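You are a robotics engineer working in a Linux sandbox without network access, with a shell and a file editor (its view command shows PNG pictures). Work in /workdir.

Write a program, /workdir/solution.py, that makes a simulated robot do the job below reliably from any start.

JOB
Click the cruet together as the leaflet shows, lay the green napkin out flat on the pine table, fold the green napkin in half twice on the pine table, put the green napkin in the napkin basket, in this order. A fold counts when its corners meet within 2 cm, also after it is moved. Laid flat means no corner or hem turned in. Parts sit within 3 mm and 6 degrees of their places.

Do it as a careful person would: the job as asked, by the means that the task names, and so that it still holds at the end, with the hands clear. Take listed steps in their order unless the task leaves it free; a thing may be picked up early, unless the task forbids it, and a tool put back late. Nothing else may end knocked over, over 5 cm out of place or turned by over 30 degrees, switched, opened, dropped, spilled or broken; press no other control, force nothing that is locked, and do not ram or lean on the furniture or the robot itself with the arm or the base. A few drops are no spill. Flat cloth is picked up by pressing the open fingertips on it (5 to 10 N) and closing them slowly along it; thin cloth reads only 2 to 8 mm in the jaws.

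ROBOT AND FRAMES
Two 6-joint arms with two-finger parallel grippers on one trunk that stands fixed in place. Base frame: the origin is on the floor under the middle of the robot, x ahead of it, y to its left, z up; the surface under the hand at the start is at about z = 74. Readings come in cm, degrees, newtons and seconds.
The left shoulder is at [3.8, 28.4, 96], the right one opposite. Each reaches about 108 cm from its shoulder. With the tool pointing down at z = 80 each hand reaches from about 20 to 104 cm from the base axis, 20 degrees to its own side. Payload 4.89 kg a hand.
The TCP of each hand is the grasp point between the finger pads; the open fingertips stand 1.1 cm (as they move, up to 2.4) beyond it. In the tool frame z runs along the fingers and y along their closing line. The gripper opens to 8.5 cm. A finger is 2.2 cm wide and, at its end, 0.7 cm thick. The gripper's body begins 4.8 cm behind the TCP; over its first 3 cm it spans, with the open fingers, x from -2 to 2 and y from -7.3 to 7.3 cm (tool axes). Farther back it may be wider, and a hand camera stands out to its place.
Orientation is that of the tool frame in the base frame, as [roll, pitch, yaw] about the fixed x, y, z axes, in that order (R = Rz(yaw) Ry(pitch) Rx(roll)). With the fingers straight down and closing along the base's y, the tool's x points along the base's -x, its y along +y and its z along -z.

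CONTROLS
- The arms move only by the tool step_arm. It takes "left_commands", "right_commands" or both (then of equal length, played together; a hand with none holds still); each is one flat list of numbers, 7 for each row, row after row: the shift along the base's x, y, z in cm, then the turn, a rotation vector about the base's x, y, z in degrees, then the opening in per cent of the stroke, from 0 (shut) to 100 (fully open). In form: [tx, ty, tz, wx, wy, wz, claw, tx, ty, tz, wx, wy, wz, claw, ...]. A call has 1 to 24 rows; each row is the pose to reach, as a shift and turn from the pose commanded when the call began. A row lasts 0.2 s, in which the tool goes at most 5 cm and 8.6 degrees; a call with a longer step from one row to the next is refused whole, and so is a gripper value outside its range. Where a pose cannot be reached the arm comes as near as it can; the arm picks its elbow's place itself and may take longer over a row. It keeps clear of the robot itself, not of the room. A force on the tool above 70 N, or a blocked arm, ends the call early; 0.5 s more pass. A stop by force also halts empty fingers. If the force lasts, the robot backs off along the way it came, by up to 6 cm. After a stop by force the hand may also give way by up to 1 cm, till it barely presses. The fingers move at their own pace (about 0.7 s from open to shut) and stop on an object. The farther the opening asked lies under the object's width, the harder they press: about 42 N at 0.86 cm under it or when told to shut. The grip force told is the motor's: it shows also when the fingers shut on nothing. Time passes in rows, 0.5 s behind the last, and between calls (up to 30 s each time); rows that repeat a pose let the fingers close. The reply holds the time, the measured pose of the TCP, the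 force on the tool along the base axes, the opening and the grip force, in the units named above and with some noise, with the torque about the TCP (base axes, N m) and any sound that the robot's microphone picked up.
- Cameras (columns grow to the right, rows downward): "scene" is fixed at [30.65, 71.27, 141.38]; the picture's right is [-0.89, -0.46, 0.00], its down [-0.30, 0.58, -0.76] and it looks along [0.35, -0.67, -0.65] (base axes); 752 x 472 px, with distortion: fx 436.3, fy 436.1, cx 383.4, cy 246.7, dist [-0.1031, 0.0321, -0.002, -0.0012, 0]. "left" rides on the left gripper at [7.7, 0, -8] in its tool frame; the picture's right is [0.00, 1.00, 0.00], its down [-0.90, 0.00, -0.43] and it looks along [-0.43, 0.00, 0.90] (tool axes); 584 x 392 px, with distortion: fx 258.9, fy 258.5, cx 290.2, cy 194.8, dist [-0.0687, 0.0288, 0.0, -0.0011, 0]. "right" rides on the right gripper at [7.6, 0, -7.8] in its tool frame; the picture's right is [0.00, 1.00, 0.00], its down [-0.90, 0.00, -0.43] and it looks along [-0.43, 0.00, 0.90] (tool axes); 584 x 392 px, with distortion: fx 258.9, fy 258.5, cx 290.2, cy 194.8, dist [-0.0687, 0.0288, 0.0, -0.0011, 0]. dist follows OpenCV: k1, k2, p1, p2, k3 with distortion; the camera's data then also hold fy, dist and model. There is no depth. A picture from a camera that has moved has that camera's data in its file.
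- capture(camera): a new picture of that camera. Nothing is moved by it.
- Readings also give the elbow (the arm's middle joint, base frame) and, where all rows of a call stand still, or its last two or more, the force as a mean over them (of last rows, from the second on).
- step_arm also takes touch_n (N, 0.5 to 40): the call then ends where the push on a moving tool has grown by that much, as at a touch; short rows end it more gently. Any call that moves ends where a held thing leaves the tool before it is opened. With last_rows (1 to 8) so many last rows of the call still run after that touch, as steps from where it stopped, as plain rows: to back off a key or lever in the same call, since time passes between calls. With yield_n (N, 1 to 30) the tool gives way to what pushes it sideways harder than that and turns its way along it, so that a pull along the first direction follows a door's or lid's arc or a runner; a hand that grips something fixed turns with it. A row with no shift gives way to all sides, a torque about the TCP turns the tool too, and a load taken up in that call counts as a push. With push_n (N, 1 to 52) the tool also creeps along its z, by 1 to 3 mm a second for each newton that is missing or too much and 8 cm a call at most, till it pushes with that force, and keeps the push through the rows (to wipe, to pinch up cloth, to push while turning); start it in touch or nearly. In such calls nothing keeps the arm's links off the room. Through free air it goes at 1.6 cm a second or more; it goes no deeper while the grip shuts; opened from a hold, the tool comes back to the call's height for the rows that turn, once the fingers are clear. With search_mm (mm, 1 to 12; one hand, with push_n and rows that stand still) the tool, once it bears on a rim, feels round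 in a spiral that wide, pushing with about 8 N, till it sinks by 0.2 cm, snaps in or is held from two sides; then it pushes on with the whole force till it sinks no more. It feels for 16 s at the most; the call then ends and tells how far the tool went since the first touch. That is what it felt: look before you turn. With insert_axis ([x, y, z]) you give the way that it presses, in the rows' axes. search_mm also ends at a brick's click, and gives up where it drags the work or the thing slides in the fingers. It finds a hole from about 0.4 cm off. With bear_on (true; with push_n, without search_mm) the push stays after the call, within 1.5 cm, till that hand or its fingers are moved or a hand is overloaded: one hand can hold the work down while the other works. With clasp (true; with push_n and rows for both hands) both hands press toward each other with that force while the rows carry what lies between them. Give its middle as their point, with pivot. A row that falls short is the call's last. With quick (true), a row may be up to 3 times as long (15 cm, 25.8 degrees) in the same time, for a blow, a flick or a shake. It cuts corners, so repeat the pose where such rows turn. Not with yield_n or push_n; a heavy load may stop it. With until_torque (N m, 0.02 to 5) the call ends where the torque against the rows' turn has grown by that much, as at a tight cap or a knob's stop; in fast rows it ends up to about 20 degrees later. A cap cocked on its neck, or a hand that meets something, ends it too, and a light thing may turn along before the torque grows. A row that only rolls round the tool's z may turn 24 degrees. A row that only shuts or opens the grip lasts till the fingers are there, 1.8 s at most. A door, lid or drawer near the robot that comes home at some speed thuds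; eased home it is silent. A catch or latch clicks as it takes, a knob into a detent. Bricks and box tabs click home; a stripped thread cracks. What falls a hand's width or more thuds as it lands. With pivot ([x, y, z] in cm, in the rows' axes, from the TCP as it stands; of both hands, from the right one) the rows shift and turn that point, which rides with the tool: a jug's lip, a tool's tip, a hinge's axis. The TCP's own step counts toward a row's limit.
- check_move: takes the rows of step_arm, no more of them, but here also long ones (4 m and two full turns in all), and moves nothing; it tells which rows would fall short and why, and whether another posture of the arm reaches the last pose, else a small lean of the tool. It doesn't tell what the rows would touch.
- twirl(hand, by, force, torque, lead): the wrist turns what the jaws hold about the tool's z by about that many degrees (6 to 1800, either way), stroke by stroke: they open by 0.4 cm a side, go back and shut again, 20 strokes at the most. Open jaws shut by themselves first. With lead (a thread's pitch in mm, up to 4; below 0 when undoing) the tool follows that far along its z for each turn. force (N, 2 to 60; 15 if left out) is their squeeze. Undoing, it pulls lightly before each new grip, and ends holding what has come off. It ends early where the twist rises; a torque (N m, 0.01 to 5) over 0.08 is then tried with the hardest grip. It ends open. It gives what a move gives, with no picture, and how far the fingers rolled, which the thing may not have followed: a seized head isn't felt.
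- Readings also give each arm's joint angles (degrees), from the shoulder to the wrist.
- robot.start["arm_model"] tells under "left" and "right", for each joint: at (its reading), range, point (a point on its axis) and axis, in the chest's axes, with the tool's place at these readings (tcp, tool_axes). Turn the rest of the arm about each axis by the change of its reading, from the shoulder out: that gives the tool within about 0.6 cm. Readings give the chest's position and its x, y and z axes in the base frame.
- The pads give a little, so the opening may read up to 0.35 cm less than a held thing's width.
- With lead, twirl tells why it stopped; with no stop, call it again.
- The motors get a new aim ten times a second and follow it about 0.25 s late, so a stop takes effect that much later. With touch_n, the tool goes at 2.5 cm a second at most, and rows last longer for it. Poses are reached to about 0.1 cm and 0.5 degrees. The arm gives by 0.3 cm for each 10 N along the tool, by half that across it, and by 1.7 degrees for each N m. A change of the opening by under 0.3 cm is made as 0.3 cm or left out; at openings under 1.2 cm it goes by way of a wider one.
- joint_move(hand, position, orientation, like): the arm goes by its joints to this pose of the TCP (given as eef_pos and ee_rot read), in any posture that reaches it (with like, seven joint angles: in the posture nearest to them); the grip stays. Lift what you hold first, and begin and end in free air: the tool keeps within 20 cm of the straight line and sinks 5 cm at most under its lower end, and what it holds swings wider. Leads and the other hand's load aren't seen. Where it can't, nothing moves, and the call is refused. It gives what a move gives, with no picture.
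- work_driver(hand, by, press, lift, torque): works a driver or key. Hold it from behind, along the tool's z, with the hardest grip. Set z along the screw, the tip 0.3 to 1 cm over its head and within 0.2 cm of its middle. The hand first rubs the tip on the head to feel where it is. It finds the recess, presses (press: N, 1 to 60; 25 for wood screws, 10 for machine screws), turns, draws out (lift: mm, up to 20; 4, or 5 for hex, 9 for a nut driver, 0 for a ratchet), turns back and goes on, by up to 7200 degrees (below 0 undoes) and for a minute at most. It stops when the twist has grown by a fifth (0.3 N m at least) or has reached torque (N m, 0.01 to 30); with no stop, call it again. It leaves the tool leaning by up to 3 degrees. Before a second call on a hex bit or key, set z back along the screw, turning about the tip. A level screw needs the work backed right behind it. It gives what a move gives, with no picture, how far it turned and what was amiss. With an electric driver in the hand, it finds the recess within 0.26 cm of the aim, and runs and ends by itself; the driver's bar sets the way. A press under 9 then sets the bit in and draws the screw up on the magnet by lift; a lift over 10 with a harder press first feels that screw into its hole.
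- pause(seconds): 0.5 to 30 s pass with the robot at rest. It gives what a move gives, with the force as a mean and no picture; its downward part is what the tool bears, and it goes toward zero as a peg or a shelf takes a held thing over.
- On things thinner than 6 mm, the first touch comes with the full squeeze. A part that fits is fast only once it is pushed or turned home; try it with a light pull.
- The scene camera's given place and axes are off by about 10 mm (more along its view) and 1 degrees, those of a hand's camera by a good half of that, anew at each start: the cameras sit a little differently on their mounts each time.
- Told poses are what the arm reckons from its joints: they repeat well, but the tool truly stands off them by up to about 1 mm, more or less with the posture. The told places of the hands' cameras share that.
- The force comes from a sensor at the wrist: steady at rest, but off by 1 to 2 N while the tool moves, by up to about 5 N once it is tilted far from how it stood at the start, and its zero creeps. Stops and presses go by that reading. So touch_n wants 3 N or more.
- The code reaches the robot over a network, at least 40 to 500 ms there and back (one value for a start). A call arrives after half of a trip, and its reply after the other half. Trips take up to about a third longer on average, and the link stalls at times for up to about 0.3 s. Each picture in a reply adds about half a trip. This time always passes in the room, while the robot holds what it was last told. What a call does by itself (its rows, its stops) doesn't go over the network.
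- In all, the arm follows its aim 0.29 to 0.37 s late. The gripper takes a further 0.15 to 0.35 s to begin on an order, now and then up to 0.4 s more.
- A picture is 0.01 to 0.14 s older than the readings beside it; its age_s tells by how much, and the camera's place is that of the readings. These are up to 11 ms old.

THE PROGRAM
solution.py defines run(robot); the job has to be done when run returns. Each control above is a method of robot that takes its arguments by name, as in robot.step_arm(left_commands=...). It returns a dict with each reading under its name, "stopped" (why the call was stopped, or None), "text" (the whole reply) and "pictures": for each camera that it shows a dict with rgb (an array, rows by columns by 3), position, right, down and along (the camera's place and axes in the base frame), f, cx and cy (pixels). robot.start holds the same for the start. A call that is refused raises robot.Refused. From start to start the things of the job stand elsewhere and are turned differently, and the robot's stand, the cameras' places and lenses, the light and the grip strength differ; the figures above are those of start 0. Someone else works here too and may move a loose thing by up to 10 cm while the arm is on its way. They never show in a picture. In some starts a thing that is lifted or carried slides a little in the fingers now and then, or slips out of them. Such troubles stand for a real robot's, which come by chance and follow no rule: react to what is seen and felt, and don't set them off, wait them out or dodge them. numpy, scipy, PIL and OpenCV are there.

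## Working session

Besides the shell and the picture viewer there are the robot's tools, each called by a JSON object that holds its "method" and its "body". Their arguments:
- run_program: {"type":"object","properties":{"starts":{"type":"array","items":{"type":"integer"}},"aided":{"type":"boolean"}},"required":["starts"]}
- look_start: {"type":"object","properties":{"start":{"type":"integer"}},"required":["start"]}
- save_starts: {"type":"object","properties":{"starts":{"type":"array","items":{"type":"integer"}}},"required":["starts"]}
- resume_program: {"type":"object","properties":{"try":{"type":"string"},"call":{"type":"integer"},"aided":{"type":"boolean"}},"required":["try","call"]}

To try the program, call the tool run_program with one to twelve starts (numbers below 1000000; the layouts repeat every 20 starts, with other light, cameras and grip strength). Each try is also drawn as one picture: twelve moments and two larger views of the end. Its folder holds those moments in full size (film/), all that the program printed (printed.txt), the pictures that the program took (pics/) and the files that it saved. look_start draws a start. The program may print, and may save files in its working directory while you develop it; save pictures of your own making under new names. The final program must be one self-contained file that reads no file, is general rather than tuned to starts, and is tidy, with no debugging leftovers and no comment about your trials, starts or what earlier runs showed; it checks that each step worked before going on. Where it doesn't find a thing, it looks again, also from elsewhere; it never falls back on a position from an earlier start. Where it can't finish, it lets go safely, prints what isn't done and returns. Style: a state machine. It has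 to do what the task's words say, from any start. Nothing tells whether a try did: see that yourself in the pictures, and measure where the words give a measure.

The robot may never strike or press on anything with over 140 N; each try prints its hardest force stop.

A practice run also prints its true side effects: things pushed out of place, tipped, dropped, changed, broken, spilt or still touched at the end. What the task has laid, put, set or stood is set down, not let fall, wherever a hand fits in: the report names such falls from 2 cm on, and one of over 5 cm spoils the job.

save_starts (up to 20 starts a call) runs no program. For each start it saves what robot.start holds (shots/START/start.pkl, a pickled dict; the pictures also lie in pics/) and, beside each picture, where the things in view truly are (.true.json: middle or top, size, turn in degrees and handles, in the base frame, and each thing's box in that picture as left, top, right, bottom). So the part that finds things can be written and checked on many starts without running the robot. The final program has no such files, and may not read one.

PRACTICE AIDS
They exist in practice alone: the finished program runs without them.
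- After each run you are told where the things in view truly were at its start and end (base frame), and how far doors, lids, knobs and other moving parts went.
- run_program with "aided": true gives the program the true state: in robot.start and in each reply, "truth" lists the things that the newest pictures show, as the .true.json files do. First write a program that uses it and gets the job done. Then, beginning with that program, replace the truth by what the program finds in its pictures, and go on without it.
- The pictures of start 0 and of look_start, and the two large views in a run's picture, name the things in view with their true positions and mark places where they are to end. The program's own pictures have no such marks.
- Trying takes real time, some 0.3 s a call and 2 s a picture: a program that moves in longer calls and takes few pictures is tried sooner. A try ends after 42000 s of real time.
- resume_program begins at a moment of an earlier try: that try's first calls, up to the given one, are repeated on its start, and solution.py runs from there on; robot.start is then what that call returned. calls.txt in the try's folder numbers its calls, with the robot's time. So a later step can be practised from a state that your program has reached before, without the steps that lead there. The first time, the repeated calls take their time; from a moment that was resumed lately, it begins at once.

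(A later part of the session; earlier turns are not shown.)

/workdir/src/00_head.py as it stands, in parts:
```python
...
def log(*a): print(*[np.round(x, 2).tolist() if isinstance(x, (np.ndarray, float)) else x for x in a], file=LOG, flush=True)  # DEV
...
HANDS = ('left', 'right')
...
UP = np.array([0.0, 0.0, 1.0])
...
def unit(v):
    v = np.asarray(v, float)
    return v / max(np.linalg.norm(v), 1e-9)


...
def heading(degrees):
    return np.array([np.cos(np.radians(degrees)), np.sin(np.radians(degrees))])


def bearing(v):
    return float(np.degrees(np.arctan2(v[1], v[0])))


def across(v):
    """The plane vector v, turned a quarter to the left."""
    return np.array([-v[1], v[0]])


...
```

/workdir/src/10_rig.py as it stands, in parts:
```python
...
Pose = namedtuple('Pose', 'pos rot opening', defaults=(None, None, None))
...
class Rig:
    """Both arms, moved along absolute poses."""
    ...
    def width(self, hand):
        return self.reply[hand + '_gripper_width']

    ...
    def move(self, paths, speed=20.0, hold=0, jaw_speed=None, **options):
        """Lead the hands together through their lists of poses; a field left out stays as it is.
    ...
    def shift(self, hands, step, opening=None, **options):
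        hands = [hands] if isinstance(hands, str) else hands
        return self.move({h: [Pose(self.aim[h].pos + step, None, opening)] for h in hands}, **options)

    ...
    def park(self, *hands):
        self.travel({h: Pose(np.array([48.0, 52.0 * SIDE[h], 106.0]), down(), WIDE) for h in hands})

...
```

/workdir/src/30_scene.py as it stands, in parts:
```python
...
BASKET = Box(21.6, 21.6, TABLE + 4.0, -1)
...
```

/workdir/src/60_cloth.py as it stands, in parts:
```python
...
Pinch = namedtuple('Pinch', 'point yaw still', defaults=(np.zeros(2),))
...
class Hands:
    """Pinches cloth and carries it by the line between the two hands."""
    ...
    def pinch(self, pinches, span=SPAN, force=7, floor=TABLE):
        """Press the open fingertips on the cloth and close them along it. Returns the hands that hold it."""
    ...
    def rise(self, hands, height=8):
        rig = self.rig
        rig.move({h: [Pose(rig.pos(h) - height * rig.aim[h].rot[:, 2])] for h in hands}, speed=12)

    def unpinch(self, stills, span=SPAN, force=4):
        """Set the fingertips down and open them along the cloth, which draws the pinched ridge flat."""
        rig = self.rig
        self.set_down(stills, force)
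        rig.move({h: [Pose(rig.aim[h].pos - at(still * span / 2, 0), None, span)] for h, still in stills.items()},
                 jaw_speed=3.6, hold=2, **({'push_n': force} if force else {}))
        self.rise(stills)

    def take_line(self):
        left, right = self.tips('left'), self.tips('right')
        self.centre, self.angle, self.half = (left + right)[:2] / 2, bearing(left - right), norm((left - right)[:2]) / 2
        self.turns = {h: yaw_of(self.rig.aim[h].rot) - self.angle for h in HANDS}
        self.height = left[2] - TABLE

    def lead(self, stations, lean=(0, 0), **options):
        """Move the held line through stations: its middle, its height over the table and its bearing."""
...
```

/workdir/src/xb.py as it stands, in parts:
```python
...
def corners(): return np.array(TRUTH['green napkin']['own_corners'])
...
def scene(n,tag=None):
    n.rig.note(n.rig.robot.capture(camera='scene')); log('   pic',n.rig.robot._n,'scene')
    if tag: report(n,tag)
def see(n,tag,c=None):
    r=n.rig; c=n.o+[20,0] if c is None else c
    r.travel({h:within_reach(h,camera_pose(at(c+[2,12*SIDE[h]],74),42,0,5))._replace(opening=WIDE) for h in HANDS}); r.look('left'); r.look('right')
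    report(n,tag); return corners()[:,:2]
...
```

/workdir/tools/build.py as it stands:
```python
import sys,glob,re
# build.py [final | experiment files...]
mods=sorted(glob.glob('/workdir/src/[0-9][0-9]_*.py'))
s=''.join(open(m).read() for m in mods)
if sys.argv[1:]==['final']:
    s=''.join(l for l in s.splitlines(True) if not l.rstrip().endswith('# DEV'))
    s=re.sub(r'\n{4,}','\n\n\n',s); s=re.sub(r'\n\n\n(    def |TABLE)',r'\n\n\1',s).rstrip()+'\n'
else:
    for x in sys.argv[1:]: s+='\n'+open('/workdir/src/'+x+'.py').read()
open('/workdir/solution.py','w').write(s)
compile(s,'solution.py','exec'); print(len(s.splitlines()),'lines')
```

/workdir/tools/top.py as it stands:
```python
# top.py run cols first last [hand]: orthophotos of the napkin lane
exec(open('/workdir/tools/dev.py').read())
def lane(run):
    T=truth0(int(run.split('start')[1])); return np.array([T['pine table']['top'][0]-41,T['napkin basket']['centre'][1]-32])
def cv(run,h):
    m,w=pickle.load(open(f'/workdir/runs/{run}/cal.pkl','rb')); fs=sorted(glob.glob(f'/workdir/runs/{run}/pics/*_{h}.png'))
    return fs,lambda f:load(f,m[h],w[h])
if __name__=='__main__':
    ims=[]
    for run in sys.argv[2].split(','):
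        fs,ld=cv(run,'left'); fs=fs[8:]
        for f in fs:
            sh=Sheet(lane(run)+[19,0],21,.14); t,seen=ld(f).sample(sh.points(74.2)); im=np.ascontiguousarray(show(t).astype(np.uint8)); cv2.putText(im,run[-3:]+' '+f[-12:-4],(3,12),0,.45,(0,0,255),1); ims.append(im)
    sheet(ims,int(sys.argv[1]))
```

{"method": "run_program", "body": {"starts": [3,5,9,14,15,0,4,8], "aided": true}}

```text
start 3: the program ran to its end; ended at 404 s after 214 calls; force stops 0; side effects: none; picture: runs/016_start3/film.png
truly, at the start (base frame, cm): cruet stand middle [53.6, -14.8, 75.5], turned 118.0 degrees; cruet salt pot middle [53.5, -38.4, 76.9], turned -83.0 degrees; cruet pepper pot middle [52.7, -31.6, 76.9], turned -83.0 degrees; pick holder middle [60.9, -37.4, 77.1], turned -83.0 degrees; cruet handle middle [60.1, -30.7, 80.4], turned -83.0 degrees; white cruet top middle [45.2, -32.5, 75.1], turned -83.0 degrees; black cruet top middle [46.0, -39.3, 75.1], turned -83.0 degrees; green napkin middle [52.0, 8.2, 75.6], its own corners [[62.2, 11.2, 75.0], [58.3, 0.2, 74.1], [56.8, 0.4, 77.2], [37.0, 13.9, 74.1]], 38% lying open; pine table top [77.5, -20.5, 74.0], turned -90.0 degrees; linen basket top [51.7, 32.5, 74.5], turned -90.0 degrees; cruet tray middle [53.1, -35.0, 75.7], turned -83.0 degrees; napkin basket middle [51.7, 32.5, 76.0], turned -90.0 degrees
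truly, at the end (base frame, cm): cruet stand middle [55.1, -53.6, 75.5], turned 119.0 degrees; cruet salt pot middle [53.5, -38.4, 76.9], turned -83.0 degrees; cruet pepper pot middle [52.7, -31.6, 76.9], turned -83.0 degrees; pick holder middle [60.9, -37.4, 77.1], turned -83.0 degrees; cruet handle middle [60.1, -30.7, 80.4], turned -83.0 degrees; white cruet top middle [45.2, -32.5, 75.1], turned -83.0 degrees; black cruet top middle [46.0, -39.3, 75.1], turned -83.0 degrees; green napkin middle [60.7, 0.5, 74.3], its own corners [[46.1, -13.9, 74.1], [50.8, 15.2, 74.1], [73.4, 14.3, 75.1], [70.7, -9.8, 74.1]], 84% lying open; pine table top [77.5, -20.5, 74.0], turned -90.0 degrees; linen basket top [51.7, 32.5, 74.5], turned -90.0 degrees; napkin basket middle [51.7, 32.5, 76.0], turned -90.0 degrees; cruet tray middle [53.1, -35.0, 75.7], turned -83.0 degrees

start 5: the program ran to its end; ended at 297 s after 159 calls; force stops 0; side effects: none; picture: runs/016_start5/film.png
truly, at the start (base frame, cm): cruet stand middle [51.5, -12.9, 75.5], turned 92.0 degrees; cruet salt pot middle [51.7, -37.5, 76.9], turned -83.0 degrees; cruet pepper pot middle [50.8, -30.8, 76.9], turned -83.0 degrees; pick holder middle [59.1, -36.5, 77.1], turned -83.0 degrees; cruet handle middle [58.3, -29.8, 80.4], turned -83.0 degrees; white cruet top middle [43.4, -31.7, 75.1], turned -83.0 degrees; black cruet top middle [44.3, -38.5, 75.1], turned -83.0 degrees; green napkin middle [52.0, 8.2, 75.6], its own corners [[62.2, 11.2, 75.0], [58.3, 0.2, 74.1], [56.8, 0.4, 77.2], [37.0, 13.9, 74.1]], 38% lying open; pine table top [77.5, -20.5, 74.0], turned -90.0 degrees; linen basket top [51.0, 31.4, 74.5], turned -88.0 degrees; cruet tray middle [51.3,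 -34.1, 75.7], turned -83.0 degrees; napkin basket middle [51.0, 31.4, 76.0], turned -88.0 degrees
truly, at the end (base frame, cm): cruet stand middle [53.3, -53.0, 75.5], turned 92.0 degrees; cruet salt pot middle [51.7, -37.5, 76.9], turned -83.0 degrees; cruet pepper pot middle [50.8, -30.8, 76.9], turned -83.0 degrees; pick holder middle [59.1, -36.5, 77.1], turned -83.0 degrees; cruet handle middle [58.3, -29.8, 80.4], turned -83.0 degrees; white cruet top middle [43.4, -31.7, 75.1], turned -83.0 degrees; black cruet top middle [44.3, -38.5, 75.1], turned -83.0 degrees; green napkin middle [57.3, -0.9, 75.7], its own corners [[65.4, -10.8, 74.1], [46.4, -13.5, 75.0], [47.6, 9.3, 74.1], [63.5, 12.8, 74.1]], 49% lying open; pine table top [77.5, -20.5, 74.0], turned -90.0 degrees; linen basket top [50.7, 32.1, 74.5], turned -89.0 degrees; napkin basket middle [50.7, 32.1, 76.0], turned -89.0 degrees; cruet tray middle [51.3, -34.1, 75.7], turned -83.0 degrees

start 9: the program ran to its end; ended at 161 s after 91 calls; force stops 0; side effects: none; picture: runs/016_start9/film.png
truly, at the start (base frame, cm): cruet stand middle [55.4, -27.6, 75.5], turned -48.0 degrees; cruet salt pot middle [54.4, -53.8, 76.9], turned -82.0 degrees; cruet pepper pot middle [53.4, -47.0, 76.9], turned -82.0 degrees; pick holder middle [61.8, -52.7, 77.1], turned -82.0 degrees; cruet handle middle [60.9, -46.0, 80.4], turned -82.0 degrees; white cruet top middle [46.0, -48.1, 75.1], turned -82.0 degrees; black cruet top middle [47.0, -54.9, 75.1], turned -82.0 degrees; green napkin middle [52.0, -6.8, 75.6], its own corners [[62.2, -3.8, 75.0], [58.3, -14.8, 74.1], [56.8, -14.6, 77.2], [37.0, -1.1, 74.1]], 38% lying open; pine table top [77.5, -35.5, 74.0], turned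 -90.0 degrees; linen basket top [49.2, 16.3, 74.5], turned -90.0 degrees; napkin basket middle [49.2, 16.3, 76.0], turned -90.0 degrees; cruet tray middle [53.9, -50.4, 75.7], turned -82.0 degrees
truly, at the end (base frame, cm): cruet stand middle [55.9, -69.3, 75.5], turned -49.0 degrees; cruet salt pot middle [54.4, -53.8, 76.9], turned -82.0 degrees; cruet pepper pot middle [53.4, -47.0, 76.9], turned -82.0 degrees; pick holder middle [61.8, -52.7, 77.1], turned -82.0 degrees; cruet handle middle [60.9, -46.0, 80.4], turned -82.0 degrees; white cruet top middle [46.0, -48.1, 75.1], turned -82.0 degrees; black cruet top middle [47.0, -54.9, 75.1], turned -82.0 degrees; green napkin middle [52.5, -16.8, 75.1], its own corners [[66.5, -9.1, 74.6], [63.0, -23.0, 74.1], [46.0, -29.1, 74.1], [43.0, -6.3, 74.1]], 53% lying open; pine table top [77.5, -35.5, 74.0], turned -90.0 degrees; linen basket top [49.2, 16.3, 74.5], turned -90.0 degrees; napkin basket middle [49.2, 16.3, 76.0], turned -90.0 degrees; cruet leaflet middle [98.4, -24.1, 87.3], turned -103.0 degrees; cruet tray middle [53.9, -50.4, 75.7], turned -82.0 degrees

start 14: the program ran to its end; ended at 247 s after 138 calls; force stops 0; side effects: none; picture: runs/016_start14/film.png
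truly, at the start (base frame, cm): cruet stand middle [53.1, -11.8, 75.5], turned -20.0 degrees; cruet salt pot middle [50.9, -38.3, 76.9], turned -93.0 degrees; cruet pepper pot middle [51.3, -31.5, 76.9], turned -93.0 degrees; pick holder middle [58.4, -38.7, 77.1], turned -93.0 degrees; cruet handle middle [58.8, -31.9, 80.4], turned -93.0 degrees; white cruet top middle [43.8, -31.1, 75.1], turned -93.0 degrees; black cruet top middle [43.5, -37.9, 75.1], turned -93.0 degrees; green napkin middle [52.0, 8.2, 75.6], its own corners [[62.2, 11.2, 75.0], [58.3, 0.2, 74.1], [56.8, 0.4, 77.2], [37.0, 13.9, 74.1]], 38% lying open; pine table top [77.5, -20.5, 74.0], turned -90.0 degrees; linen basket top [50.9, 30.5, 74.5], turned -90.0 degrees; napkin basket middle [50.9, 30.5, 76.0], turned -90.0 degrees; cruet tray middle [51.1, -34.9, 75.7], turned -93.0 degrees
truly, at the end (base frame, cm): cruet stand middle [53.2, -53.1, 75.5], turned -19.0 degrees; cruet salt pot middle [50.9, -38.3, 76.9], turned -93.0 degrees; cruet pepper pot middle [51.3, -31.5, 76.9], turned -93.0 degrees; pick holder middle [58.4, -38.7, 77.1], turned -93.0 degrees; cruet handle middle [58.8, -31.9, 80.4], turned -93.0 degrees; white cruet top middle [43.8, -31.1, 75.1], turned -93.0 degrees; black cruet top middle [43.5, -37.9, 75.1], turned -93.0 degrees; green napkin middle [65.7, -6.6, 74.6], its own corners [[69.1, -14.3, 74.1], [59.0, -24.4, 74.1], [50.5, -1.0, 74.7], [73.7, 10.3, 74.1]], 66% lying open; pine table top [77.5, -20.5, 74.0], turned -90.0 degrees; linen basket top [50.9, 30.5, 74.5], turned -90.0 degrees; napkin basket middle [50.9, 30.5, 76.0], turned -90.0 degrees; cruet leaflet middle [102.0, -10.6, 87.3], turned -92.0 degrees; cruet tray middle [51.1, -34.9, 75.7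], turned -93.0 degrees

start 15: the program ran to its end; ended at 320 s after 170 calls; force stops 0; side effects: none; picture: runs/016_start15/film.png
truly, at the start (base frame, cm): cruet stand middle [56.0, -17.4, 75.5], turned -65.0 degrees; cruet salt pot middle [54.5, -44.1, 76.9], turned -85.0 degrees; cruet pepper pot middle [54.0, -37.4, 76.9], turned -85.0 degrees; pick holder middle [62.0, -43.5, 77.1], turned -85.0 degrees; cruet handle middle [61.4, -36.8, 80.4], turned -85.0 degrees; white cruet top middle [46.5, -38.0, 75.1], turned -85.0 degrees; black cruet top middle [47.0, -44.7, 75.1], turned -85.0 degrees; green napkin middle [52.0, 3.2, 75.6], its own corners [[62.2, 6.2, 75.0], [58.3, -4.8, 74.1], [56.8, -4.6, 77.2], [37.0, 8.9, 74.1]], 38% lying open; pine table top [77.5, -25.5, 74.0], turned -90.0 degrees; linen basket top [50.2, 27.1, 74.5], turned -88.0 degrees; cruet tray middle [54.2, -40.8, 75.7], turned -85.0 degrees; napkin basket middle [50.2, 27.1, 76.0], turned -88.0 degrees; cruet leaflet middle [98.4, -6.0, 87.3], turned -105.0 degrees
truly, at the end (base frame, cm): cruet stand middle [56.3, -59.1, 75.5], turned -68.0 degrees; cruet pepper pot middle [54.0, -37.4, 76.9], turned -85.0 degrees; pick holder middle [62.0, -43.5, 77.1], turned -85.0 degrees; cruet handle middle [61.4, -36.8, 80.4], turned -85.0 degrees; green napkin middle [53.8, -17.1, 75.7], its own corners [[53.3, -23.7, 74.1], [38.1, -13.5, 74.1], [51.1, -18.7, 74.2], [71.4, -20.6, 74.1]], 37% lying open; pine table top [77.5, -25.5, 74.0], turned -90.0 degrees; linen basket top [50.2, 27.1, 74.5], turned -88.0 degrees; cruet tray middle [54.2, -40.8, 75.7], turned -85.0 degrees; cruet leaflet middle [98.4, -6.0, 87.3], turned -105.0 degrees

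start 0: the program ran to its end; ended at 282 s after 152 calls; force stops 0; side effects: none; picture: runs/016_start0/film.png
truly, at the start (base frame, cm): cruet stand middle [55.7, -12.3, 75.5], turned -4.0 degrees; cruet salt pot middle [63.7, -38.4, 76.9], turned -92.0 degrees; cruet pepper pot middle [63.9, -31.6, 76.9], turned -92.0 degrees; pick holder middle [71.2, -38.7, 77.1], turned -92.0 degrees; cruet handle middle [71.4, -31.9, 80.4], turned -92.0 degrees; white cruet top middle [56.4, -31.3, 75.1], turned -92.0 degrees; black cruet top middle [56.2, -38.1, 75.1], turned -92.0 degrees; green napkin middle [62.0, 8.2, 75.6], its own corners [[72.2, 11.2, 75.0], [68.3, 0.2, 74.1], [66.8, 0.4, 77.2], [47.0, 13.9, 74.1]], 38% lying open; pine table top [87.5, -20.5, 74.0], turned -90.0 degrees; linen basket top [59.5, 32.0, 74.5], turned -92.0 degrees; cruet tray middle [63.8, -35.0, 75.7], turned -92.0 degrees; napkin basket middle [59.5, 32.0, 76.0], turned -92.0 degrees
truly, at the end (base frame, cm): cruet pepper pot middle [63.9, -31.6, 76.9], turned -92.0 degrees; pick holder middle [71.2, -38.7, 77.1], turned -92.0 degrees; cruet handle middle [71.4, -31.9, 80.4], turned -92.0 degrees; white cruet top middle [56.4, -31.3, 75.1], turned -92.0 degrees; green napkin middle [67.7, 5.1, 74.4], its own corners [[83.7, 2.7, 74.1], [81.2, -3.9, 74.1], [52.3, -2.6, 74.2], [54.6, 0.5, 74.1]], 55% lying open; pine table top [87.5, -20.5, 74.0], turned -90.0 degrees; linen basket top [59.1, 32.4, 74.5], turned -94.0 degrees; napkin basket middle [59.1, 32.4, 76.0], turned -94.0 degrees; cruet tray middle [63.8, -35.0, 75.7], turned -92.0 degrees; cruet leaflet middle [108.6, -3.0, 87.3], turned -84.0 degrees

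start 4: the program ran to its end; ended at 165 s after 89 calls; force stops 0; side effects: none; picture: runs/016_start4/film.png
truly, at the start (base frame, cm): cruet stand middle [48.1, -23.1, 75.5], turned 33.0 degrees; cruet salt pot middle [49.0, -47.4, 76.9], turned -89.0 degrees; cruet pepper pot middle [48.9, -40.6, 76.9], turned -89.0 degrees; pick holder middle [56.5, -47.2, 77.1], turned -89.0 degrees; cruet handle middle [56.4, -40.5, 80.4], turned -89.0 degrees; white cruet top middle [41.4, -40.7, 75.1], turned -89.0 degrees; black cruet top middle [41.5, -47.5, 75.1], turned -89.0 degrees; green napkin middle [47.0, -1.8, 75.6], its own corners [[57.2, 1.2, 75.0], [53.3, -9.8, 74.1], [51.8, -9.6, 77.2], [32.0, 3.9, 74.1]], 38% lying open; pine table top [72.5, -30.5, 74.0], turned -90.0 degrees; linen basket top [46.7, 22.5, 74.5], turned -90.0 degrees; cruet tray middle [49.0, -44.0, 75.7], turned -89.0 degrees; napkin basket middle [46.7, 22.5, 76.0], turned -90.0 degrees
truly, at the end (base frame, cm): cruet stand middle [51.0, -61.6, 75.5], turned 33.0 degrees; cruet salt pot middle [49.0, -47.4, 76.9], turned -89.0 degrees; cruet pepper pot middle [48.9, -40.6, 76.9], turned -89.0 degrees; pick holder middle [56.5, -47.2, 77.1], turned -89.0 degrees; cruet handle middle [56.4, -40.5, 80.4], turned -89.0 degrees; white cruet top middle [41.4, -40.7, 75.1], turned -89.0 degrees; black cruet top middle [41.5, -47.5, 75.1], turned -89.0 degrees; green napkin middle [50.3, -6.3, 75.2], its own corners [[55.3, -7.5, 74.1], [68.6, -5.1, 74.1], [49.3, -5.2, 74.1], [32.3, -4.1, 74.1]], 48% lying open; pine table top [72.5, -30.5, 74.0], turned -90.0 degrees; linen basket top [46.7, 22.5, 74.5], turned -90.0 degrees; napkin basket middle [46.7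, 22.5, 76.0], turned -90.0 degrees; cruet tray middle [49.0, -44.0, 75.7], turned -89.0 degrees

start 8: the program ran to its end; ended at 264 s after 135 calls; force stops 0; side effects: none; picture: runs/016_start8/film.png
truly, at the start (base frame, cm): cruet stand middle [68.4, -31.5, 75.5], turned -114.0 degrees; cruet salt pot middle [66.8, -52.0, 76.9], turned -88.0 degrees; cruet pepper pot middle [66.6, -45.2, 76.9], turned -88.0 degrees; pick holder middle [74.3, -51.7, 77.1], turned -88.0 degrees; cruet handle middle [74.1, -44.9, 80.4], turned -88.0 degrees; white cruet top middle [59.1, -45.4, 75.1], turned -88.0 degrees; black cruet top middle [59.3, -52.2, 75.1], turned -88.0 degrees; green napkin middle [67.0, -6.8, 75.6], its own corners [[77.2, -3.8, 75.0], [73.3, -14.8, 74.1], [71.8, -14.6, 77.2], [52.0, -1.1, 74.1]], 38% lying open; pine table top [92.5, -35.5, 74.0], turned -90.0 degrees; linen basket top [66.7, 17.5, 74.5], turned -90.0 degrees; napkin basket middle [66.7, 17.5, 76.0], turned -90.0 degrees; cruet tray middle [66.7, -48.6, 75.7], turned -88.0 degrees
truly, at the end (base frame, cm): cruet stand middle [68.8, -66.5, 75.5], turned -115.0 degrees; cruet salt pot middle [66.8, -52.0, 76.9], turned -88.0 degrees; cruet pepper pot middle [66.6, -45.2, 76.9], turned -88.0 degrees; pick holder middle [74.3, -51.7, 77.1], turned -88.0 degrees; cruet handle middle [74.1, -44.9, 80.4], turned -88.0 degrees; white cruet top middle [59.1, -45.4, 75.1], turned -88.0 degrees; black cruet top middle [59.3, -52.2, 75.1], turned -88.0 degrees; green napkin middle [65.7, -13.4, 74.4], its own corners [[80.1, -1.0, 74.1], [73.8, -21.8, 74.0], [52.6, -26.2, 74.1], [55.6, 0.3, 74.1]], 75% lying open; pine table top [92.5, -35.5, 74.0],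 turned -90.0 degrees; linen basket top [66.7, 17.5, 74.5], turned -90.0 degrees; napkin basket middle [66.7, 17.5, 76.0], turned -90.0 degrees; cruet tray middle [66.7, -48.6, 75.7], turned -88.0 degrees
```

```bash
cd /workdir; cat > tools/ev.sh <<'E'
r=$1; shift
for s in "$@"; do echo == $s; sed -n '/NAP start/,$p' runs/${r}_start$s/log.txt | grep -E '^(NAP (lay|fold|lift|put|bask|end)|PINCH|half|HEM|LOST|GAP|Trace|IRON|TOO)|stopped|fell' | grep -v 'force on the tool changed' | sed -E "s/ \{\}//; s/'(l|r)(eft|ight)': /\1/g; s/, /,/g; s/ t=[0-9.]+//; s/F\[[^]]*\] //g; s/stopped in row [0-9]+ //; s/the held thing left the tool.*/LEFT/; s/\.0([],])/\1/g" | cut -c1-150; done
E
sh tools/ev.sh 016 3 5 9 14 15 0 4 8; sed -i 's/fs=fs\[8:\]/fs=fs[9:]/' tools/top.py; python3 tools/top.py 6 016_start3,016_start5,016_start9,016_start14,016_start15,016_start0,016_start4,016_start8
```

```text
== 3
PINCH 0 4.5 {l0.2,r0.17}
half 6.23 [0.2,0.17]
NAP lay0.0 [[28.8,11,0.1],[32,-6.3,0.1],[3.8,-14.6,0.1],[4.3,10.6,0.1]] top 3.1 open 0.68
HEM [32,-6.35] [3.8,-14.65] 1 -73.6
PINCH 0 4.5 {l0.17,r0.17}
half 10.59 [0.17,0.17]
NAP lay1.0 [[10,13.3,0.1],[37.7,12.8,0.3],[36.3,-16.4,0.1],[11.1,-16.2,0.1]] top 2.6 open 0.89
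IRON 1
IRON 2
NAP lay1.1 [[9.7,12.2,0.1],[39.1,11.5,0.2],[40.4,-16.2,0.1],[12.6,-17.3,0.1]] top 1.0 open 0.92
IRON 1
IRON 3
NAP lay1.2 [[11,12,0.1],[40,13.2,0.2],[40.4,-15.7,0.1],[11.9,-17,0.1]] top 1.0 open 0.93
HEM [40,13.15] [40.4,-15.75] 1 0.79
PINCH 0 4.5 {l0.2,r0.2}
half 9.3 [0.2,0.2]
NAP lay2.0 [[7.7,14.2,0.1],[36.7,14.3,0.1],[37,-14.6,0.1],[8.4,-15.2,0.1]] top 1.1 open 0.96
IRON 1
IRON 2
NAP lay2.1 [[9.5,14.8,0.1],[37.3,14.8,0.1],[37.8,-12.1,0.1],[8.6,-14.6,0.1]] top 1.4 open 0.9
IRON 0
IRON 1
IRON 2
NAP lay2.2 [[9.1,18,0.1],[37.3,17,0.1],[37,-10.2,0.1],[7.9,-11.2,0.1]] top 1.2 open 0.92
HEM [37,-10.25] [7.9,-11.25] 1 -88.03
PINCH 0 4.5 {l0.17,r0.2}
half 9.62 [0.17,0.2]
NAP lay3.0 [[9.6,-14.6,0.1],[14.3,14.6,0.1],[36.9,13.7,1.1],[34.2,-10.4,0.1]] top 1.9 open 0.84
== 5
PINCH 0 4.5 {l0.19,r0.19}
half 7.96 [0.19,0.19]
NAP lay0.0 [[28.8,14,0.1],[25.4,-3.7,0.1],[6.2,-12.8,0.1],[5.5,12.7,0.1]] top 3.4 open 0.68
HEM [5.5,12.75] [6.2,-12.85] -1 1.57
PINCH 0 4.5 {l0.19,r0.08}
half 9.29 [0.19,0.08]
NAP lay1.0 [[28.1,12.2,0.1],[26.7,-13.6,1.5],[11.4,-10.9,0.1],[0.3,11.6,0.1]] top 2.5 open 0.74
HEM [0.3,11.65] [28.1,12.25] 1 91.24
PINCH 0 4.5 {l0.88,r0.19}
#108 l [42.92,9.58,96.43] w0.88 g14.6 r [58.27,10.54,96.49] w0.19 g29.7  fell short 
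half 10.01 [0.19,0.16]
NAP lay2.0 [[36.5,-13.8,0.1],[7.9,-12.3,1.5],[12.5,14.3,0.1],[34.8,13.8,0.1]] top 2.2 open 0.9
HEM [34.8,13.85] [36.5,-13.85] 1 3.51
PINCH 0 4.5 {l0.19,r0.19}
half 9.3 [0.19,0.19]
NAP lay3.0 [[36.5,-14.8,0.1],[7.8,-10.6,1.4],[12.1,17.6,0.3],[39.4,14.3,0.6]] top 1.7 open 0.96
IRON 1
IRON 2
IRON 3
NAP lay3.1 [[28.9,-10.2,0.1],[9.9,-12.8,1],[11.1,10,0.1],[27,13.4,0.1]] top 7.4 open 0.49
== 9
PINCH 0 4.5 {l0.2,r0.15}
half 6.51 [0.2,0.2]
NAP lay0.0 [[30,6.5,0.6],[26.5,-7.4,0.1],[9.5,-13.6,0.1],[6.5,9.2,0.1]] top 4.1 open 0.53
HEM [6.5,9.25] [30,6.45] 1 83.21
#81 l [45.45,-7.98,82.5] w4.53 g0.1 r [63.21,-10.07,82.14] w4.53 g0.0  fell short 
PINCH 0 4.5 {l4.53,r4.53}
#84 l [45.54,-7.9,85.82] w5.05 g0.1 r [63.22,-10.04,84.15] w5.0 g0.1  fell short 
PINCH 1 4.5 {l5.05,r5.0}
#87 l [45.55,-7.86,88.98] w5.53 g0.1 r [63.18,-10.02,86.14] w5.53 g0.0  fell short 
PINCH 2 4.5 {l5.53,r5.53}
#90 l [45.47,-7.9,83.93] w4.53 g0.0 r [63.21,-10.01,81.56] w4.53 g0.0  fell short 
== 14
PINCH 0 4.5 {l0.17}
NAP lay0.0 [[25.2,6.4,0.1],[29.9,-4.1,2],[23.8,7,0.1],[0.6,5.2,0.1]] top 3.7 open 0.36
HEM [0.6,5.2] [25.2,6.4] 1 92.79
PINCH 0 4.5 {l0.17,r0.2}
#84 l [40.89,2.68,78.43] w0.17 g35.7 r [57.68,3.49,79.32] w0.2 g35.8  fell short 
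#85 l [40.86,2.53,79.41] w0.17 g36.1 r [57.64,3.61,80.27] w0.2 g35.8  fell short 
half 11.39 [0.17,0.2]
NAP lay1.0 [[32.9,-13.1,0.1],[22.2,-20.5,0.1],[12.7,-2.2,0.2],[37.4,11.3,0.1]] top 2.9 open 0.64
HEM [12.7,-2.2] [37.4,11.3] 1 118.66
#104 l [52.56,-3.25,77.22] w0.0 g28.9 r [71.81,7.19,77.14] w0.2 g36.0  (left hand): LEFT
PINCH 0 4.5 {l0,r0.2}
PINCH 1 4.5 {l0.53}
PINCH 2 4.5 {l1.29}
#119 l [53.39,-2.77,82.58] w1.23 g30.2 r [70.91,6.68,79.9] w0.2 g36.2  fell short 
#120 l [53.48,-3.36,85.53] w1.23 g30.3 r [70.83,6.79,80.68] w0.2 g35.5  fell short 
TOO CLOSE -0.85 [array([ 44.5       , 13.1       ,108.38341667]),array([ 44.5       ,-15.9       ,108.38341667])]
half 10.25 [1.23,0.2]
TOO CLOSE -2.61 [array([71.5       , 8.84898571,77.38341667]),array([ 71.5       ,-11.64898571, 77.38341667])]
#123 l [53.5,-3.28,76.81] w1.96 g0.1 r [70.74,6.48,76.7] w1.96 g0.0  (left hand): the arm was blocked (arm near the other arm); 
TOO CLOSE -3.62 [array([ 50.79636126, 10.6       ,104.8146755 ]),array([ 50.79636126,-13.4       ,104.8146755 ])]
NAP lay2.0 [[32.6,-13,0.1],[22.5,-23.1,0.2],[13.6,-0.7,1.3],[37.6,11.7,0.1]] top 2.6 open 0.68
HEM [13.6,-0.7] [37.6,11.7] 1 117.32
PINCH 0 4.5 {l0.2,r0.2}
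#132 l [53.88,-1.61,78.09] w0.2 g35.7 r [71.42,7.42,78.24] w0.2 g35.7  fell short 
#133 l [54.07,-1.98,81.24] w0.2 g36.2 r [71.29,7.47,78.53] w0.2 g35.8  fell short 
TOO CLOSE -0.46 [array([ 44.5       , 13.1       ,108.38341667]),array([ 44.5       ,-15.9       ,108.38341667])]
half 9.81 [0.2,0.2]
TOO CLOSE -2.16 [array([71.5       , 8.40596579,77.38341667]),array([ 71.5       ,-11.20596579, 77.38341667])]
#135 l [54.07,-1.99,79.2] w0.2 g35.9 r [71.33,7.44,77.19] w0.2 g35.6  fell short 
#136 l [54.06,-1.94,79.18] w1.32 g0.1 r [71.33,7.4,77.18] w1.32 g0.0  (left hand): the arm was blocked (arm near the other arm); 
TOO CLOSE -3.57 [array([ 50.79636126, 10.6       ,104.8146755 ]),array([ 50.79636126,-13.4       ,104.8146755 ])]
NAP lay3.0 [[32.6,-12.9,0.1],[22.5,-23,0.1],[14,0.4,0.7],[37.2,11.7,0.1]] top 2.7 open 0.66
== 15
PINCH 0 4.5 {l0.19,r0.15}
half 6.22 [0.19,0.15]
NAP lay0.0 [[28.3,10.6,0.2],[31.2,-7.1,0.1],[13.2,-2.4,1.3],[4.2,10,0.1]] top 3.1 open 0.6
HEM [4.2,9.95] [28.3,10.55] 1 91.43
#103 l [44.99,3.94,77.21] w0.0 g22.2 r [60.57,4.26,77.09] w0.0 g30.3  (right hand): LEFT
PINCH 0 3.6 {l0,r0.0}
PINCH 1 3.6 {l0.15,r0.19}
#111 l [45.1,3.94,77.21] w0.15 g38.0 r [60.47,4.15,77.03] w0.19 g37.7  (left hand): the arm was blocked (hand on the other arm);  ['the left wrist lea
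#112 l [45.1,3.94,77.21] w0.15 g37.9 r [60.48,4.14,77.02] w0.19 g37.7  (left hand): the arm was blocked (arm near the other arm); 
half 8.3 [0.15,0.19]
NAP lay1.0 [[37.4,-13,0.6],[14.5,-13.2,0.1],[8.2,12.5,0.3],[36.9,13.4,0.1]] top 2.5 open 0.88
HEM [8.2,12.45] [36.9,13.45] 1 92.0
PINCH 0 3.6 {l0.12,r0.15}
#139 l [49.92,6.5,96.39] w0.12 g38.1 r [68.23,7.09,96.38] w0.15 g38.6  (left hand): the arm was blocked (arm near the other arm); 
#144 l [45.22,9.18,106.69] w0.0 g30.5 r [47.97,-15.56,106.65] w0.15 g37.9 touch_n (left hand): LEFT
half 12.35 [0,0.15]
NAP lay2.0 [[16.8,-18.8,0.1],[1.6,-8.6,0.1],[14.6,-13.8,0.2],[34.9,-15.8,0.1]] top 4.7 open 0.37
HEM [14.6,-13.85] [34.9,-15.75] 1 84.65
#160 l [51.06,-20.02,83.77] w3.6 g0.0 r [70.92,-21.83,83.62] w3.63 g0.0  fell short 
PINCH 0 3.6 {l3.6,r3.63}
#163 l [51.05,-19.99,87.77] w4.12 g0.2 r [70.95,-21.83,87.58] w4.15 g0.1  (left hand): the arm was blocked (arm near the other arm); 
PINCH 1 3.6 {l4.12,r4.15}
#166 l [51.33,-20.09,90.75] w4.59 g0.0 r [70.69,-21.79,90.52] w4.65 g0.0  fell short 
PINCH 2 3.6 {l4.59,r4.65}
#169 l [51.33,-20.04,92.91] w3.6 g0.0 r [70.72,-21.77,92.77] w3.63 g0.0  (left hand): the arm was blocked (arm near the other arm); 
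== 0
PINCH 0 4.5 {l0.2,r0.2}
half 7.86 [0.2,0.2]
NAP lay0.0 [[25.2,9.3,3.6],[19.5,-8,0.1],[5.6,-13.2,0.1],[6.1,11.5,0.1]] top 3.6 open 0.58
HEM [6.1,11.5] [5.6,-13.2] -1 -1.16
TOO CLOSE -0.36 [array([53.84590905, 5.04150694,75.988     ]),array([53.55409095,-7.38950694,76.05      ])]
PINCH 0 5.5 {l0.2,r0.2}
half 10.19 [0.2,0.2]
NAP lay1.0 [[27.3,17.8,0.1],[28.3,-11.6,0.5],[3.3,-12.5,0.1],[3.6,13.2,0.1]] top 3.2 open 0.88
HEM [27.3,17.8] [28.3,-11.6] 1 1.95
PINCH 0 5.5 {l0.2,r0.2}
half 9.21 [0.2,0.2]
NAP lay2.0 [[36.3,14.5,0.1],[36.2,-14,0.1],[7.7,-14.5,0.2],[13.4,11.7,0.1]] top 1.7 open 0.96
PINCH 0 3.6 {l0.16,r0.0}
PINCH 1 3.6 {r0.16}
NAP lifted [[37,-7.4,5.2],[34.3,-8.2,1.6],[5.6,-9.4,4.2],[9.9,-8.1,4.1]] top 17.7 open 0.14
NAP put [[37.4,3,0.1],[34.8,-3.7,0.1],[5.8,-2.2,0.2],[8.2,0.7,0.1]] top 2.9 open 0.54
NAP fold1 [[37.2,3,0.1],[34.7,-3.6,0.1],[5.8,-2.3,0.2],[8.1,0.8,0.1]] top 2.9 open 0.55
GAP1 3.86 7.06
TOO CLOSE -1.88 [array([67.73278477,13.17331481,76.69516053]),array([67.87428174, 4.05462113,76.69516053])]
PINCH 0 5.5 {l5.47,r5.53}
TOO CLOSE -1.88 [array([67.73278477,13.17331481,76.58663909]),array([67.87428174, 4.05462113,76.58663909])]
PINCH 1 5.5 {l5.99,r6.05}
TOO CLOSE -1.88 [array([67.73278477,13.17331481,76.46346966]),array([67.87428174, 4.05462113,76.46346966])]
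PINCH 2 5.5 {l6.48,r6.52}
#153 l [67.74,20.08,81.51] w4.61 g0.0 r [67.93,-2.86,81.28] w4.52 g0.0  (left hand): LEFT
== 4
PINCH 0 4.5 {l0.16}
NAP lay0.0 [[23.5,1.9,0.1],[36.8,4.3,0.1],[17.5,4.2,0.1],[0.5,5.3,0.1]] top 3.9 open 0.48
HEM [23.55,1.85] [0.55,5.25] 1 -98.41
#79 l [52.91,-5.85,82.62] w5.56 g0.0 r [35.35,-3.25,82.5] w5.51 g0.0  fell short 
PINCH 0 5.5 {l5.56,r5.51}
#82 l [52.65,-5.82,85.6] w6.08 g0.1 r [35.48,-3.27,85.45] w6.05 g0.1  fell short 
PINCH 1 5.5 {l6.08,r6.05}
#85 l [52.62,-5.81,89.45] w6.56 g0.0 r [35.71,-3.3,86.93] w6.51 g0.1  fell short 
PINCH 2 5.5 {l6.56,r6.51}
#88 l [52.62,-5.84,88.83] w5.56 g0.0 r [35.7,-3.3,85.84] w5.51 g0.1  fell short 
== 8
PINCH 0 4.5 {l0.22,r0.22}
half 7.95 [0.22,0.22]
NAP lay0.0 [[30.3,12.5,0.1],[23.7,-6.5,0.1],[6.4,-13,0.1],[5.4,12.1,0.1]] top 3.4 open 0.65
HEM [5.4,12.1] [30.3,12.5] 1 90.92
#86 l [59.63,-3.62,77.02] w0.0 g24.0 r [79.12,-3.28,77.14] w0.0 g24.2  (left hand): LEFT
PINCH 0 3.6 {l0,r0.0}
PINCH 1 3.6 {l0,r0.22}
PINCH 2 3.6 {l0.14}
#101 l [59.88,-3.63,76.68] w0.14 g30.1 r [78.84,-3.3,77.01] w0.22 g29.3  (left hand): the arm was blocked (arm near the other arm); 
#102 l [59.85,-3.64,76.68] w0.14 g29.4 r [78.69,-3.18,78.43] w0.22 g30.3  fell short 
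#103 l [59.82,-3.54,77.54] w0.14 g29.7 r [78.23,-3.89,79.3] w0.22 g29.8 touch_n (left hand): the arm was blocked (arm near the other arm); 
half 9.14 [0.14,0.22]
#105 l [59.61,-3.68,79.26] w0.14 g30.2 r [78.22,-3.87,79.3] w0.22 g29.5  fell short 
#106 l [59.57,-3.64,78.75] w0.14 g29.9 r [78.19,-3.85,78.74] w0.22 g29.9  (left hand): the arm was blocked (arm near the other arm); 
NAP lay1.0 [[28,13.7,1],[23.6,-6.4,0.1],[5.8,-12.9,0.1],[4.1,13.7,0.1]] top 2.8 open 0.68
HEM [4.1,13.7] [5.8,-12.9] -1 3.66
PINCH 0 3.6 {l0.14,r0.0}
PINCH 1 3.6 {r0.0}
PINCH 2 3.6 {r0.0}
```

View /workdir/v/a.png

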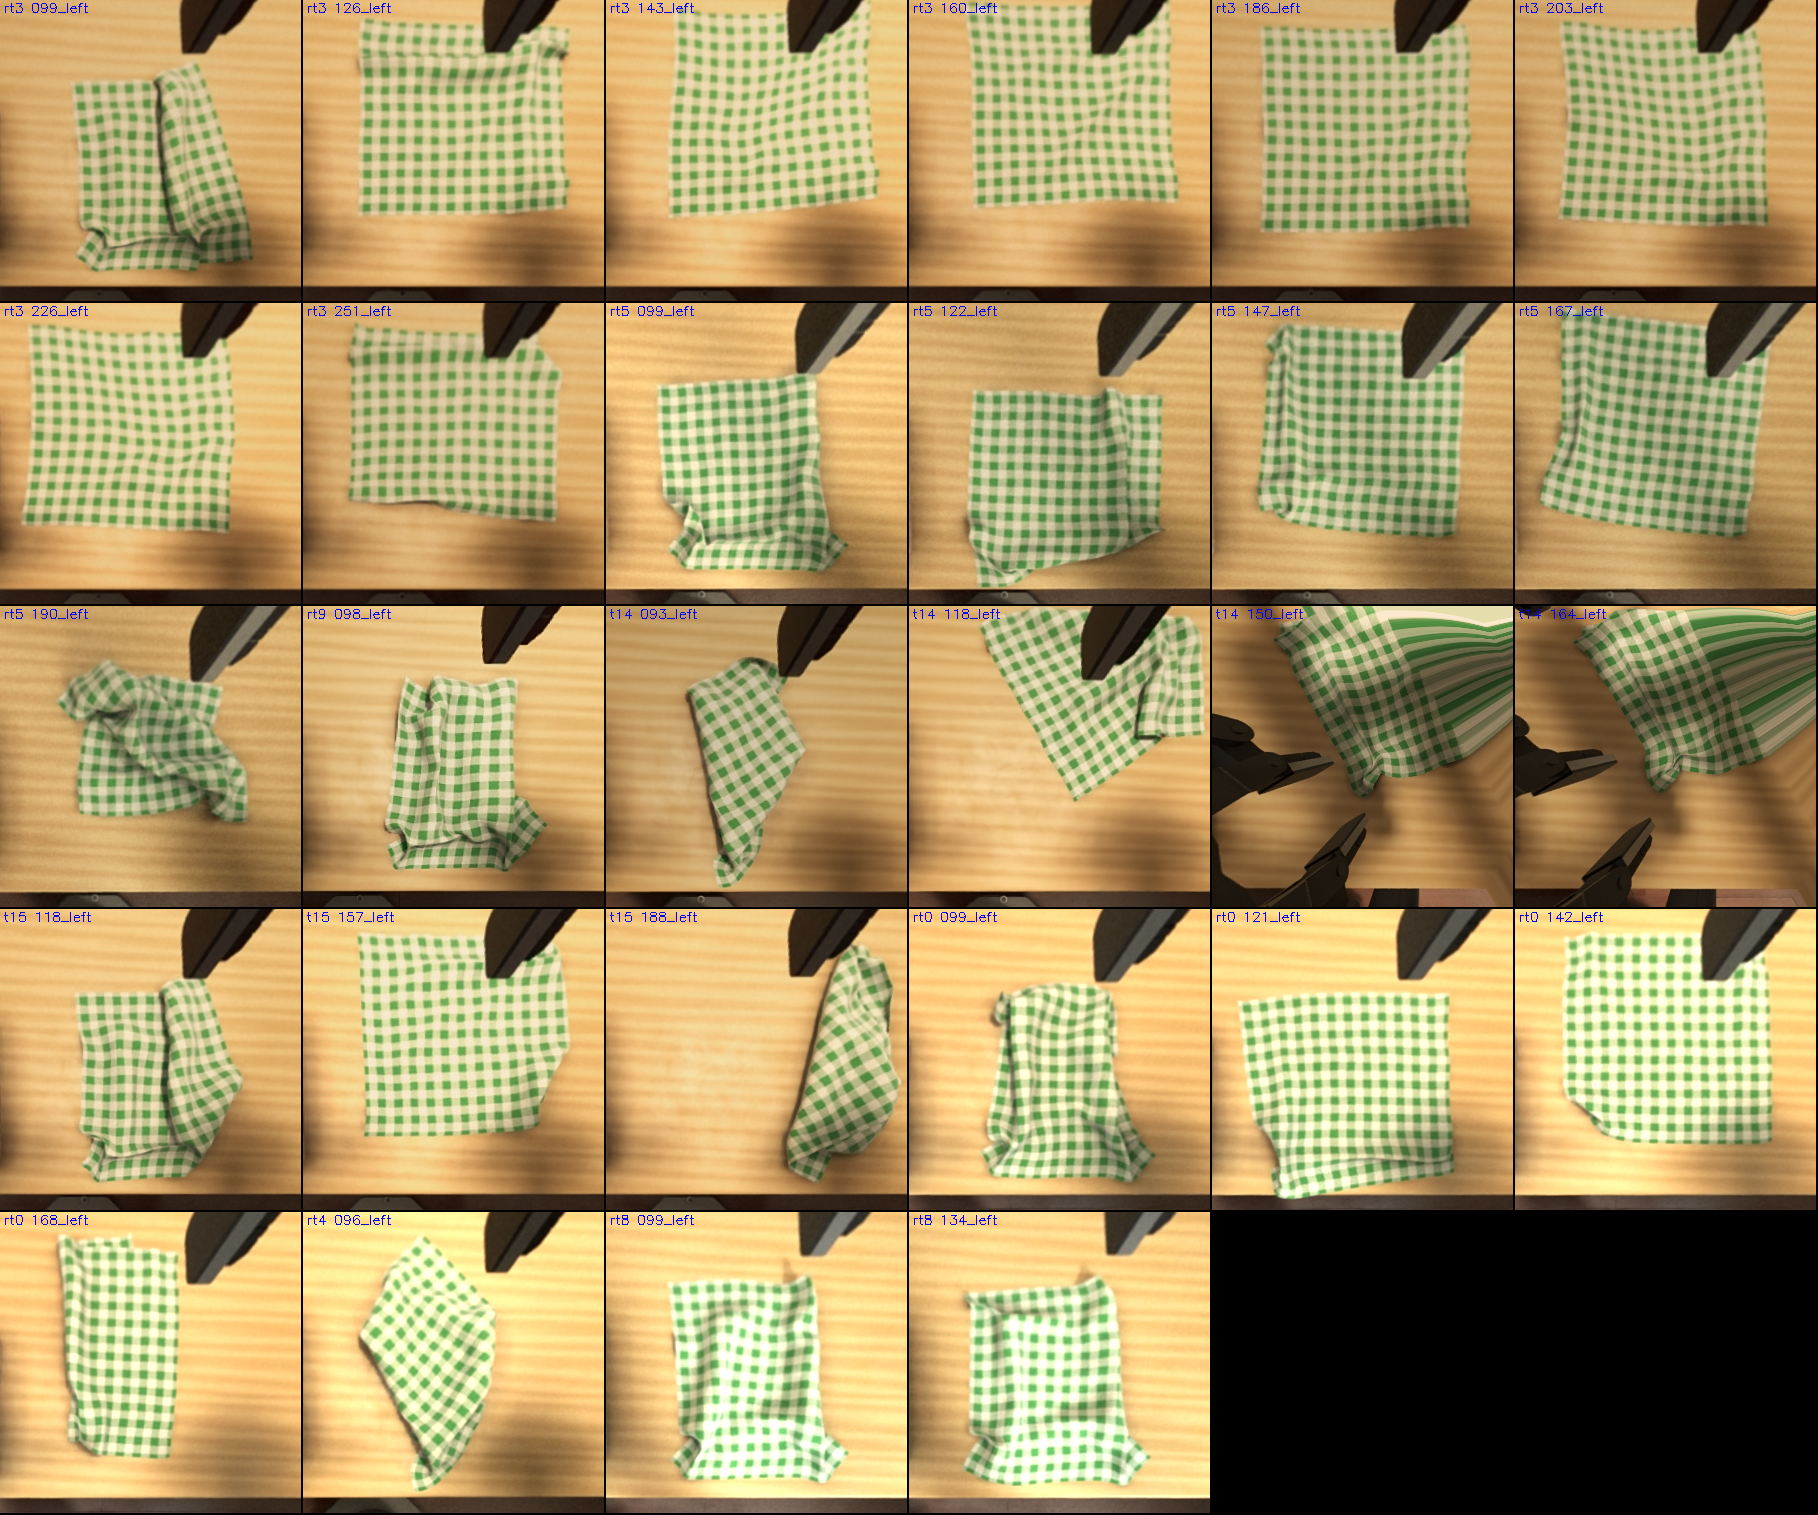

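```bash
cd /workdir
grep -B3 'NAP lay2' runs/015_start3/log.txt | cut -c1-160
cat > src/xr.py <<'E'
X=np.array([1.,0]); Y=np.array([0,1.]); Z2=np.zeros(2)
def again(robot,edge=36.5,basket=(51.7,32.5)):
    r=Rig(robot); n=Hands(r); n.edge=edge; n.basket=BASKET._replace(centre=np.array(basket),yaw=0); n.middle=basket[1]-32; n.o=np.array([edge,n.middle]); return r,n
def fit(c):
    w=np.ones(4); sg=np.sign(across(c[1]-c[0])@(c[2]-c[1])); q=np.array([heading(sg*90*i)*21.2 for i in range(4)]); z=c@[1,1j]; q=q@[1,1j]
    for _ in range(20):
        zm,qm=w@z/w.sum(),w@q/w.sum(); R=(w*(z-zm)*np.conj(q-qm)).sum(); R/=abs(R); f=zm+R*(q-qm); e=abs(f-z); w=1/(.3+e)**2
    return np.column_stack([f.real,f.imag]),e
def grab(n,ps,span,force=7):
    todo=dict(ps)
    for t in range(3):
        ok=n.pinch(todo,span=span+.5*t,force=force); log('PINCH',t,span,{h:n.rig.width(h) for h in todo})
        todo={h:p for h,p in todo.items() if h not in ok}
        if not todo:
            if len(ps)==2: n.take_line()
            return True
        n.rig.move({h:[Pose(opening=span)] for h in todo}); n.rise(todo,4)
    n.unpinch({h:Z2 for h in ps},force=0); return False
E
cat > src/x12.py <<'E'
@guarded
def run(robot):
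    r,n=again(robot); o=n.o; scene(n,'flat'); f,e=fit(corners()[:,:2]); log(f-o,e)
    mids=sorted([(f[i]+f[i-1])/2 for i in range(4)],key=lambda p:p[1]); b,a=mids[0],mids[-1]; u=unit(a-b); an=bearing(u)
    if not grab(n,{'left':Pinch(a-1.6*u,an-180),'right':Pinch(b+1.6*u,an)},4.5): return
    n.lead([(n.centre,17,n.angle),(o-3*X,17,90)],speed=10,hold=2); scene(n,'lifted')
    n.lead([(o-3*X,2,90),(o+3*X,1.5,90),(o+24*X,1,90)],speed=10); scene(n,'put')
    r.move({h:[Pose(opening=1.6)] for h in HANDS},hold=2); n.rise(HANDS,6)
    c=see(n,'fold1'); r.park('left')
    for side,sp,fo in ((-1,4.5,7),(1,6.5,12)):
        c=corners()[:,:2]; c=c[np.argsort(side*c[:,1])[2:]]; k=np.array([c[:,0].max()+2,c[:,1].mean()-side*(sp/2+1.5)]); h='left' if side>0 else 'right'
        if grab(n,{h:Pinch(k,0)},sp,fo):
            r.shift(h,5*UP,speed=8,hold=1); scene(n,'lifted test'); n.unpinch({h:Z2},span=sp+1); scene(n,'put test')
        r.park(h)
    see(n,'end')
E
python3 tools/build.py xb xr x12
```

```text
#158 t=295.7 l [46.53, 34.59, 100.04] F[-0.3, -0.2, 0.1] w8.47 g0.1 r [50.4, -1.58, 95.97] F[-0.3, -0.3, 0.9] w8.53 g0.1   
   pic 159 right
#160 t=299.5 r [46.5, -33.3, 99.98] F[0.0, -0.4, 1.4] w8.53 g0.1   
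NAP lay2 [[3.1, -12.2, 0.1], [6.7, 17.0, 0.1], [35.7, 13.0, 0.3], [32.4, -15.6, 0.1]] top 1.0 open 1.0 {}
1194 lines
```

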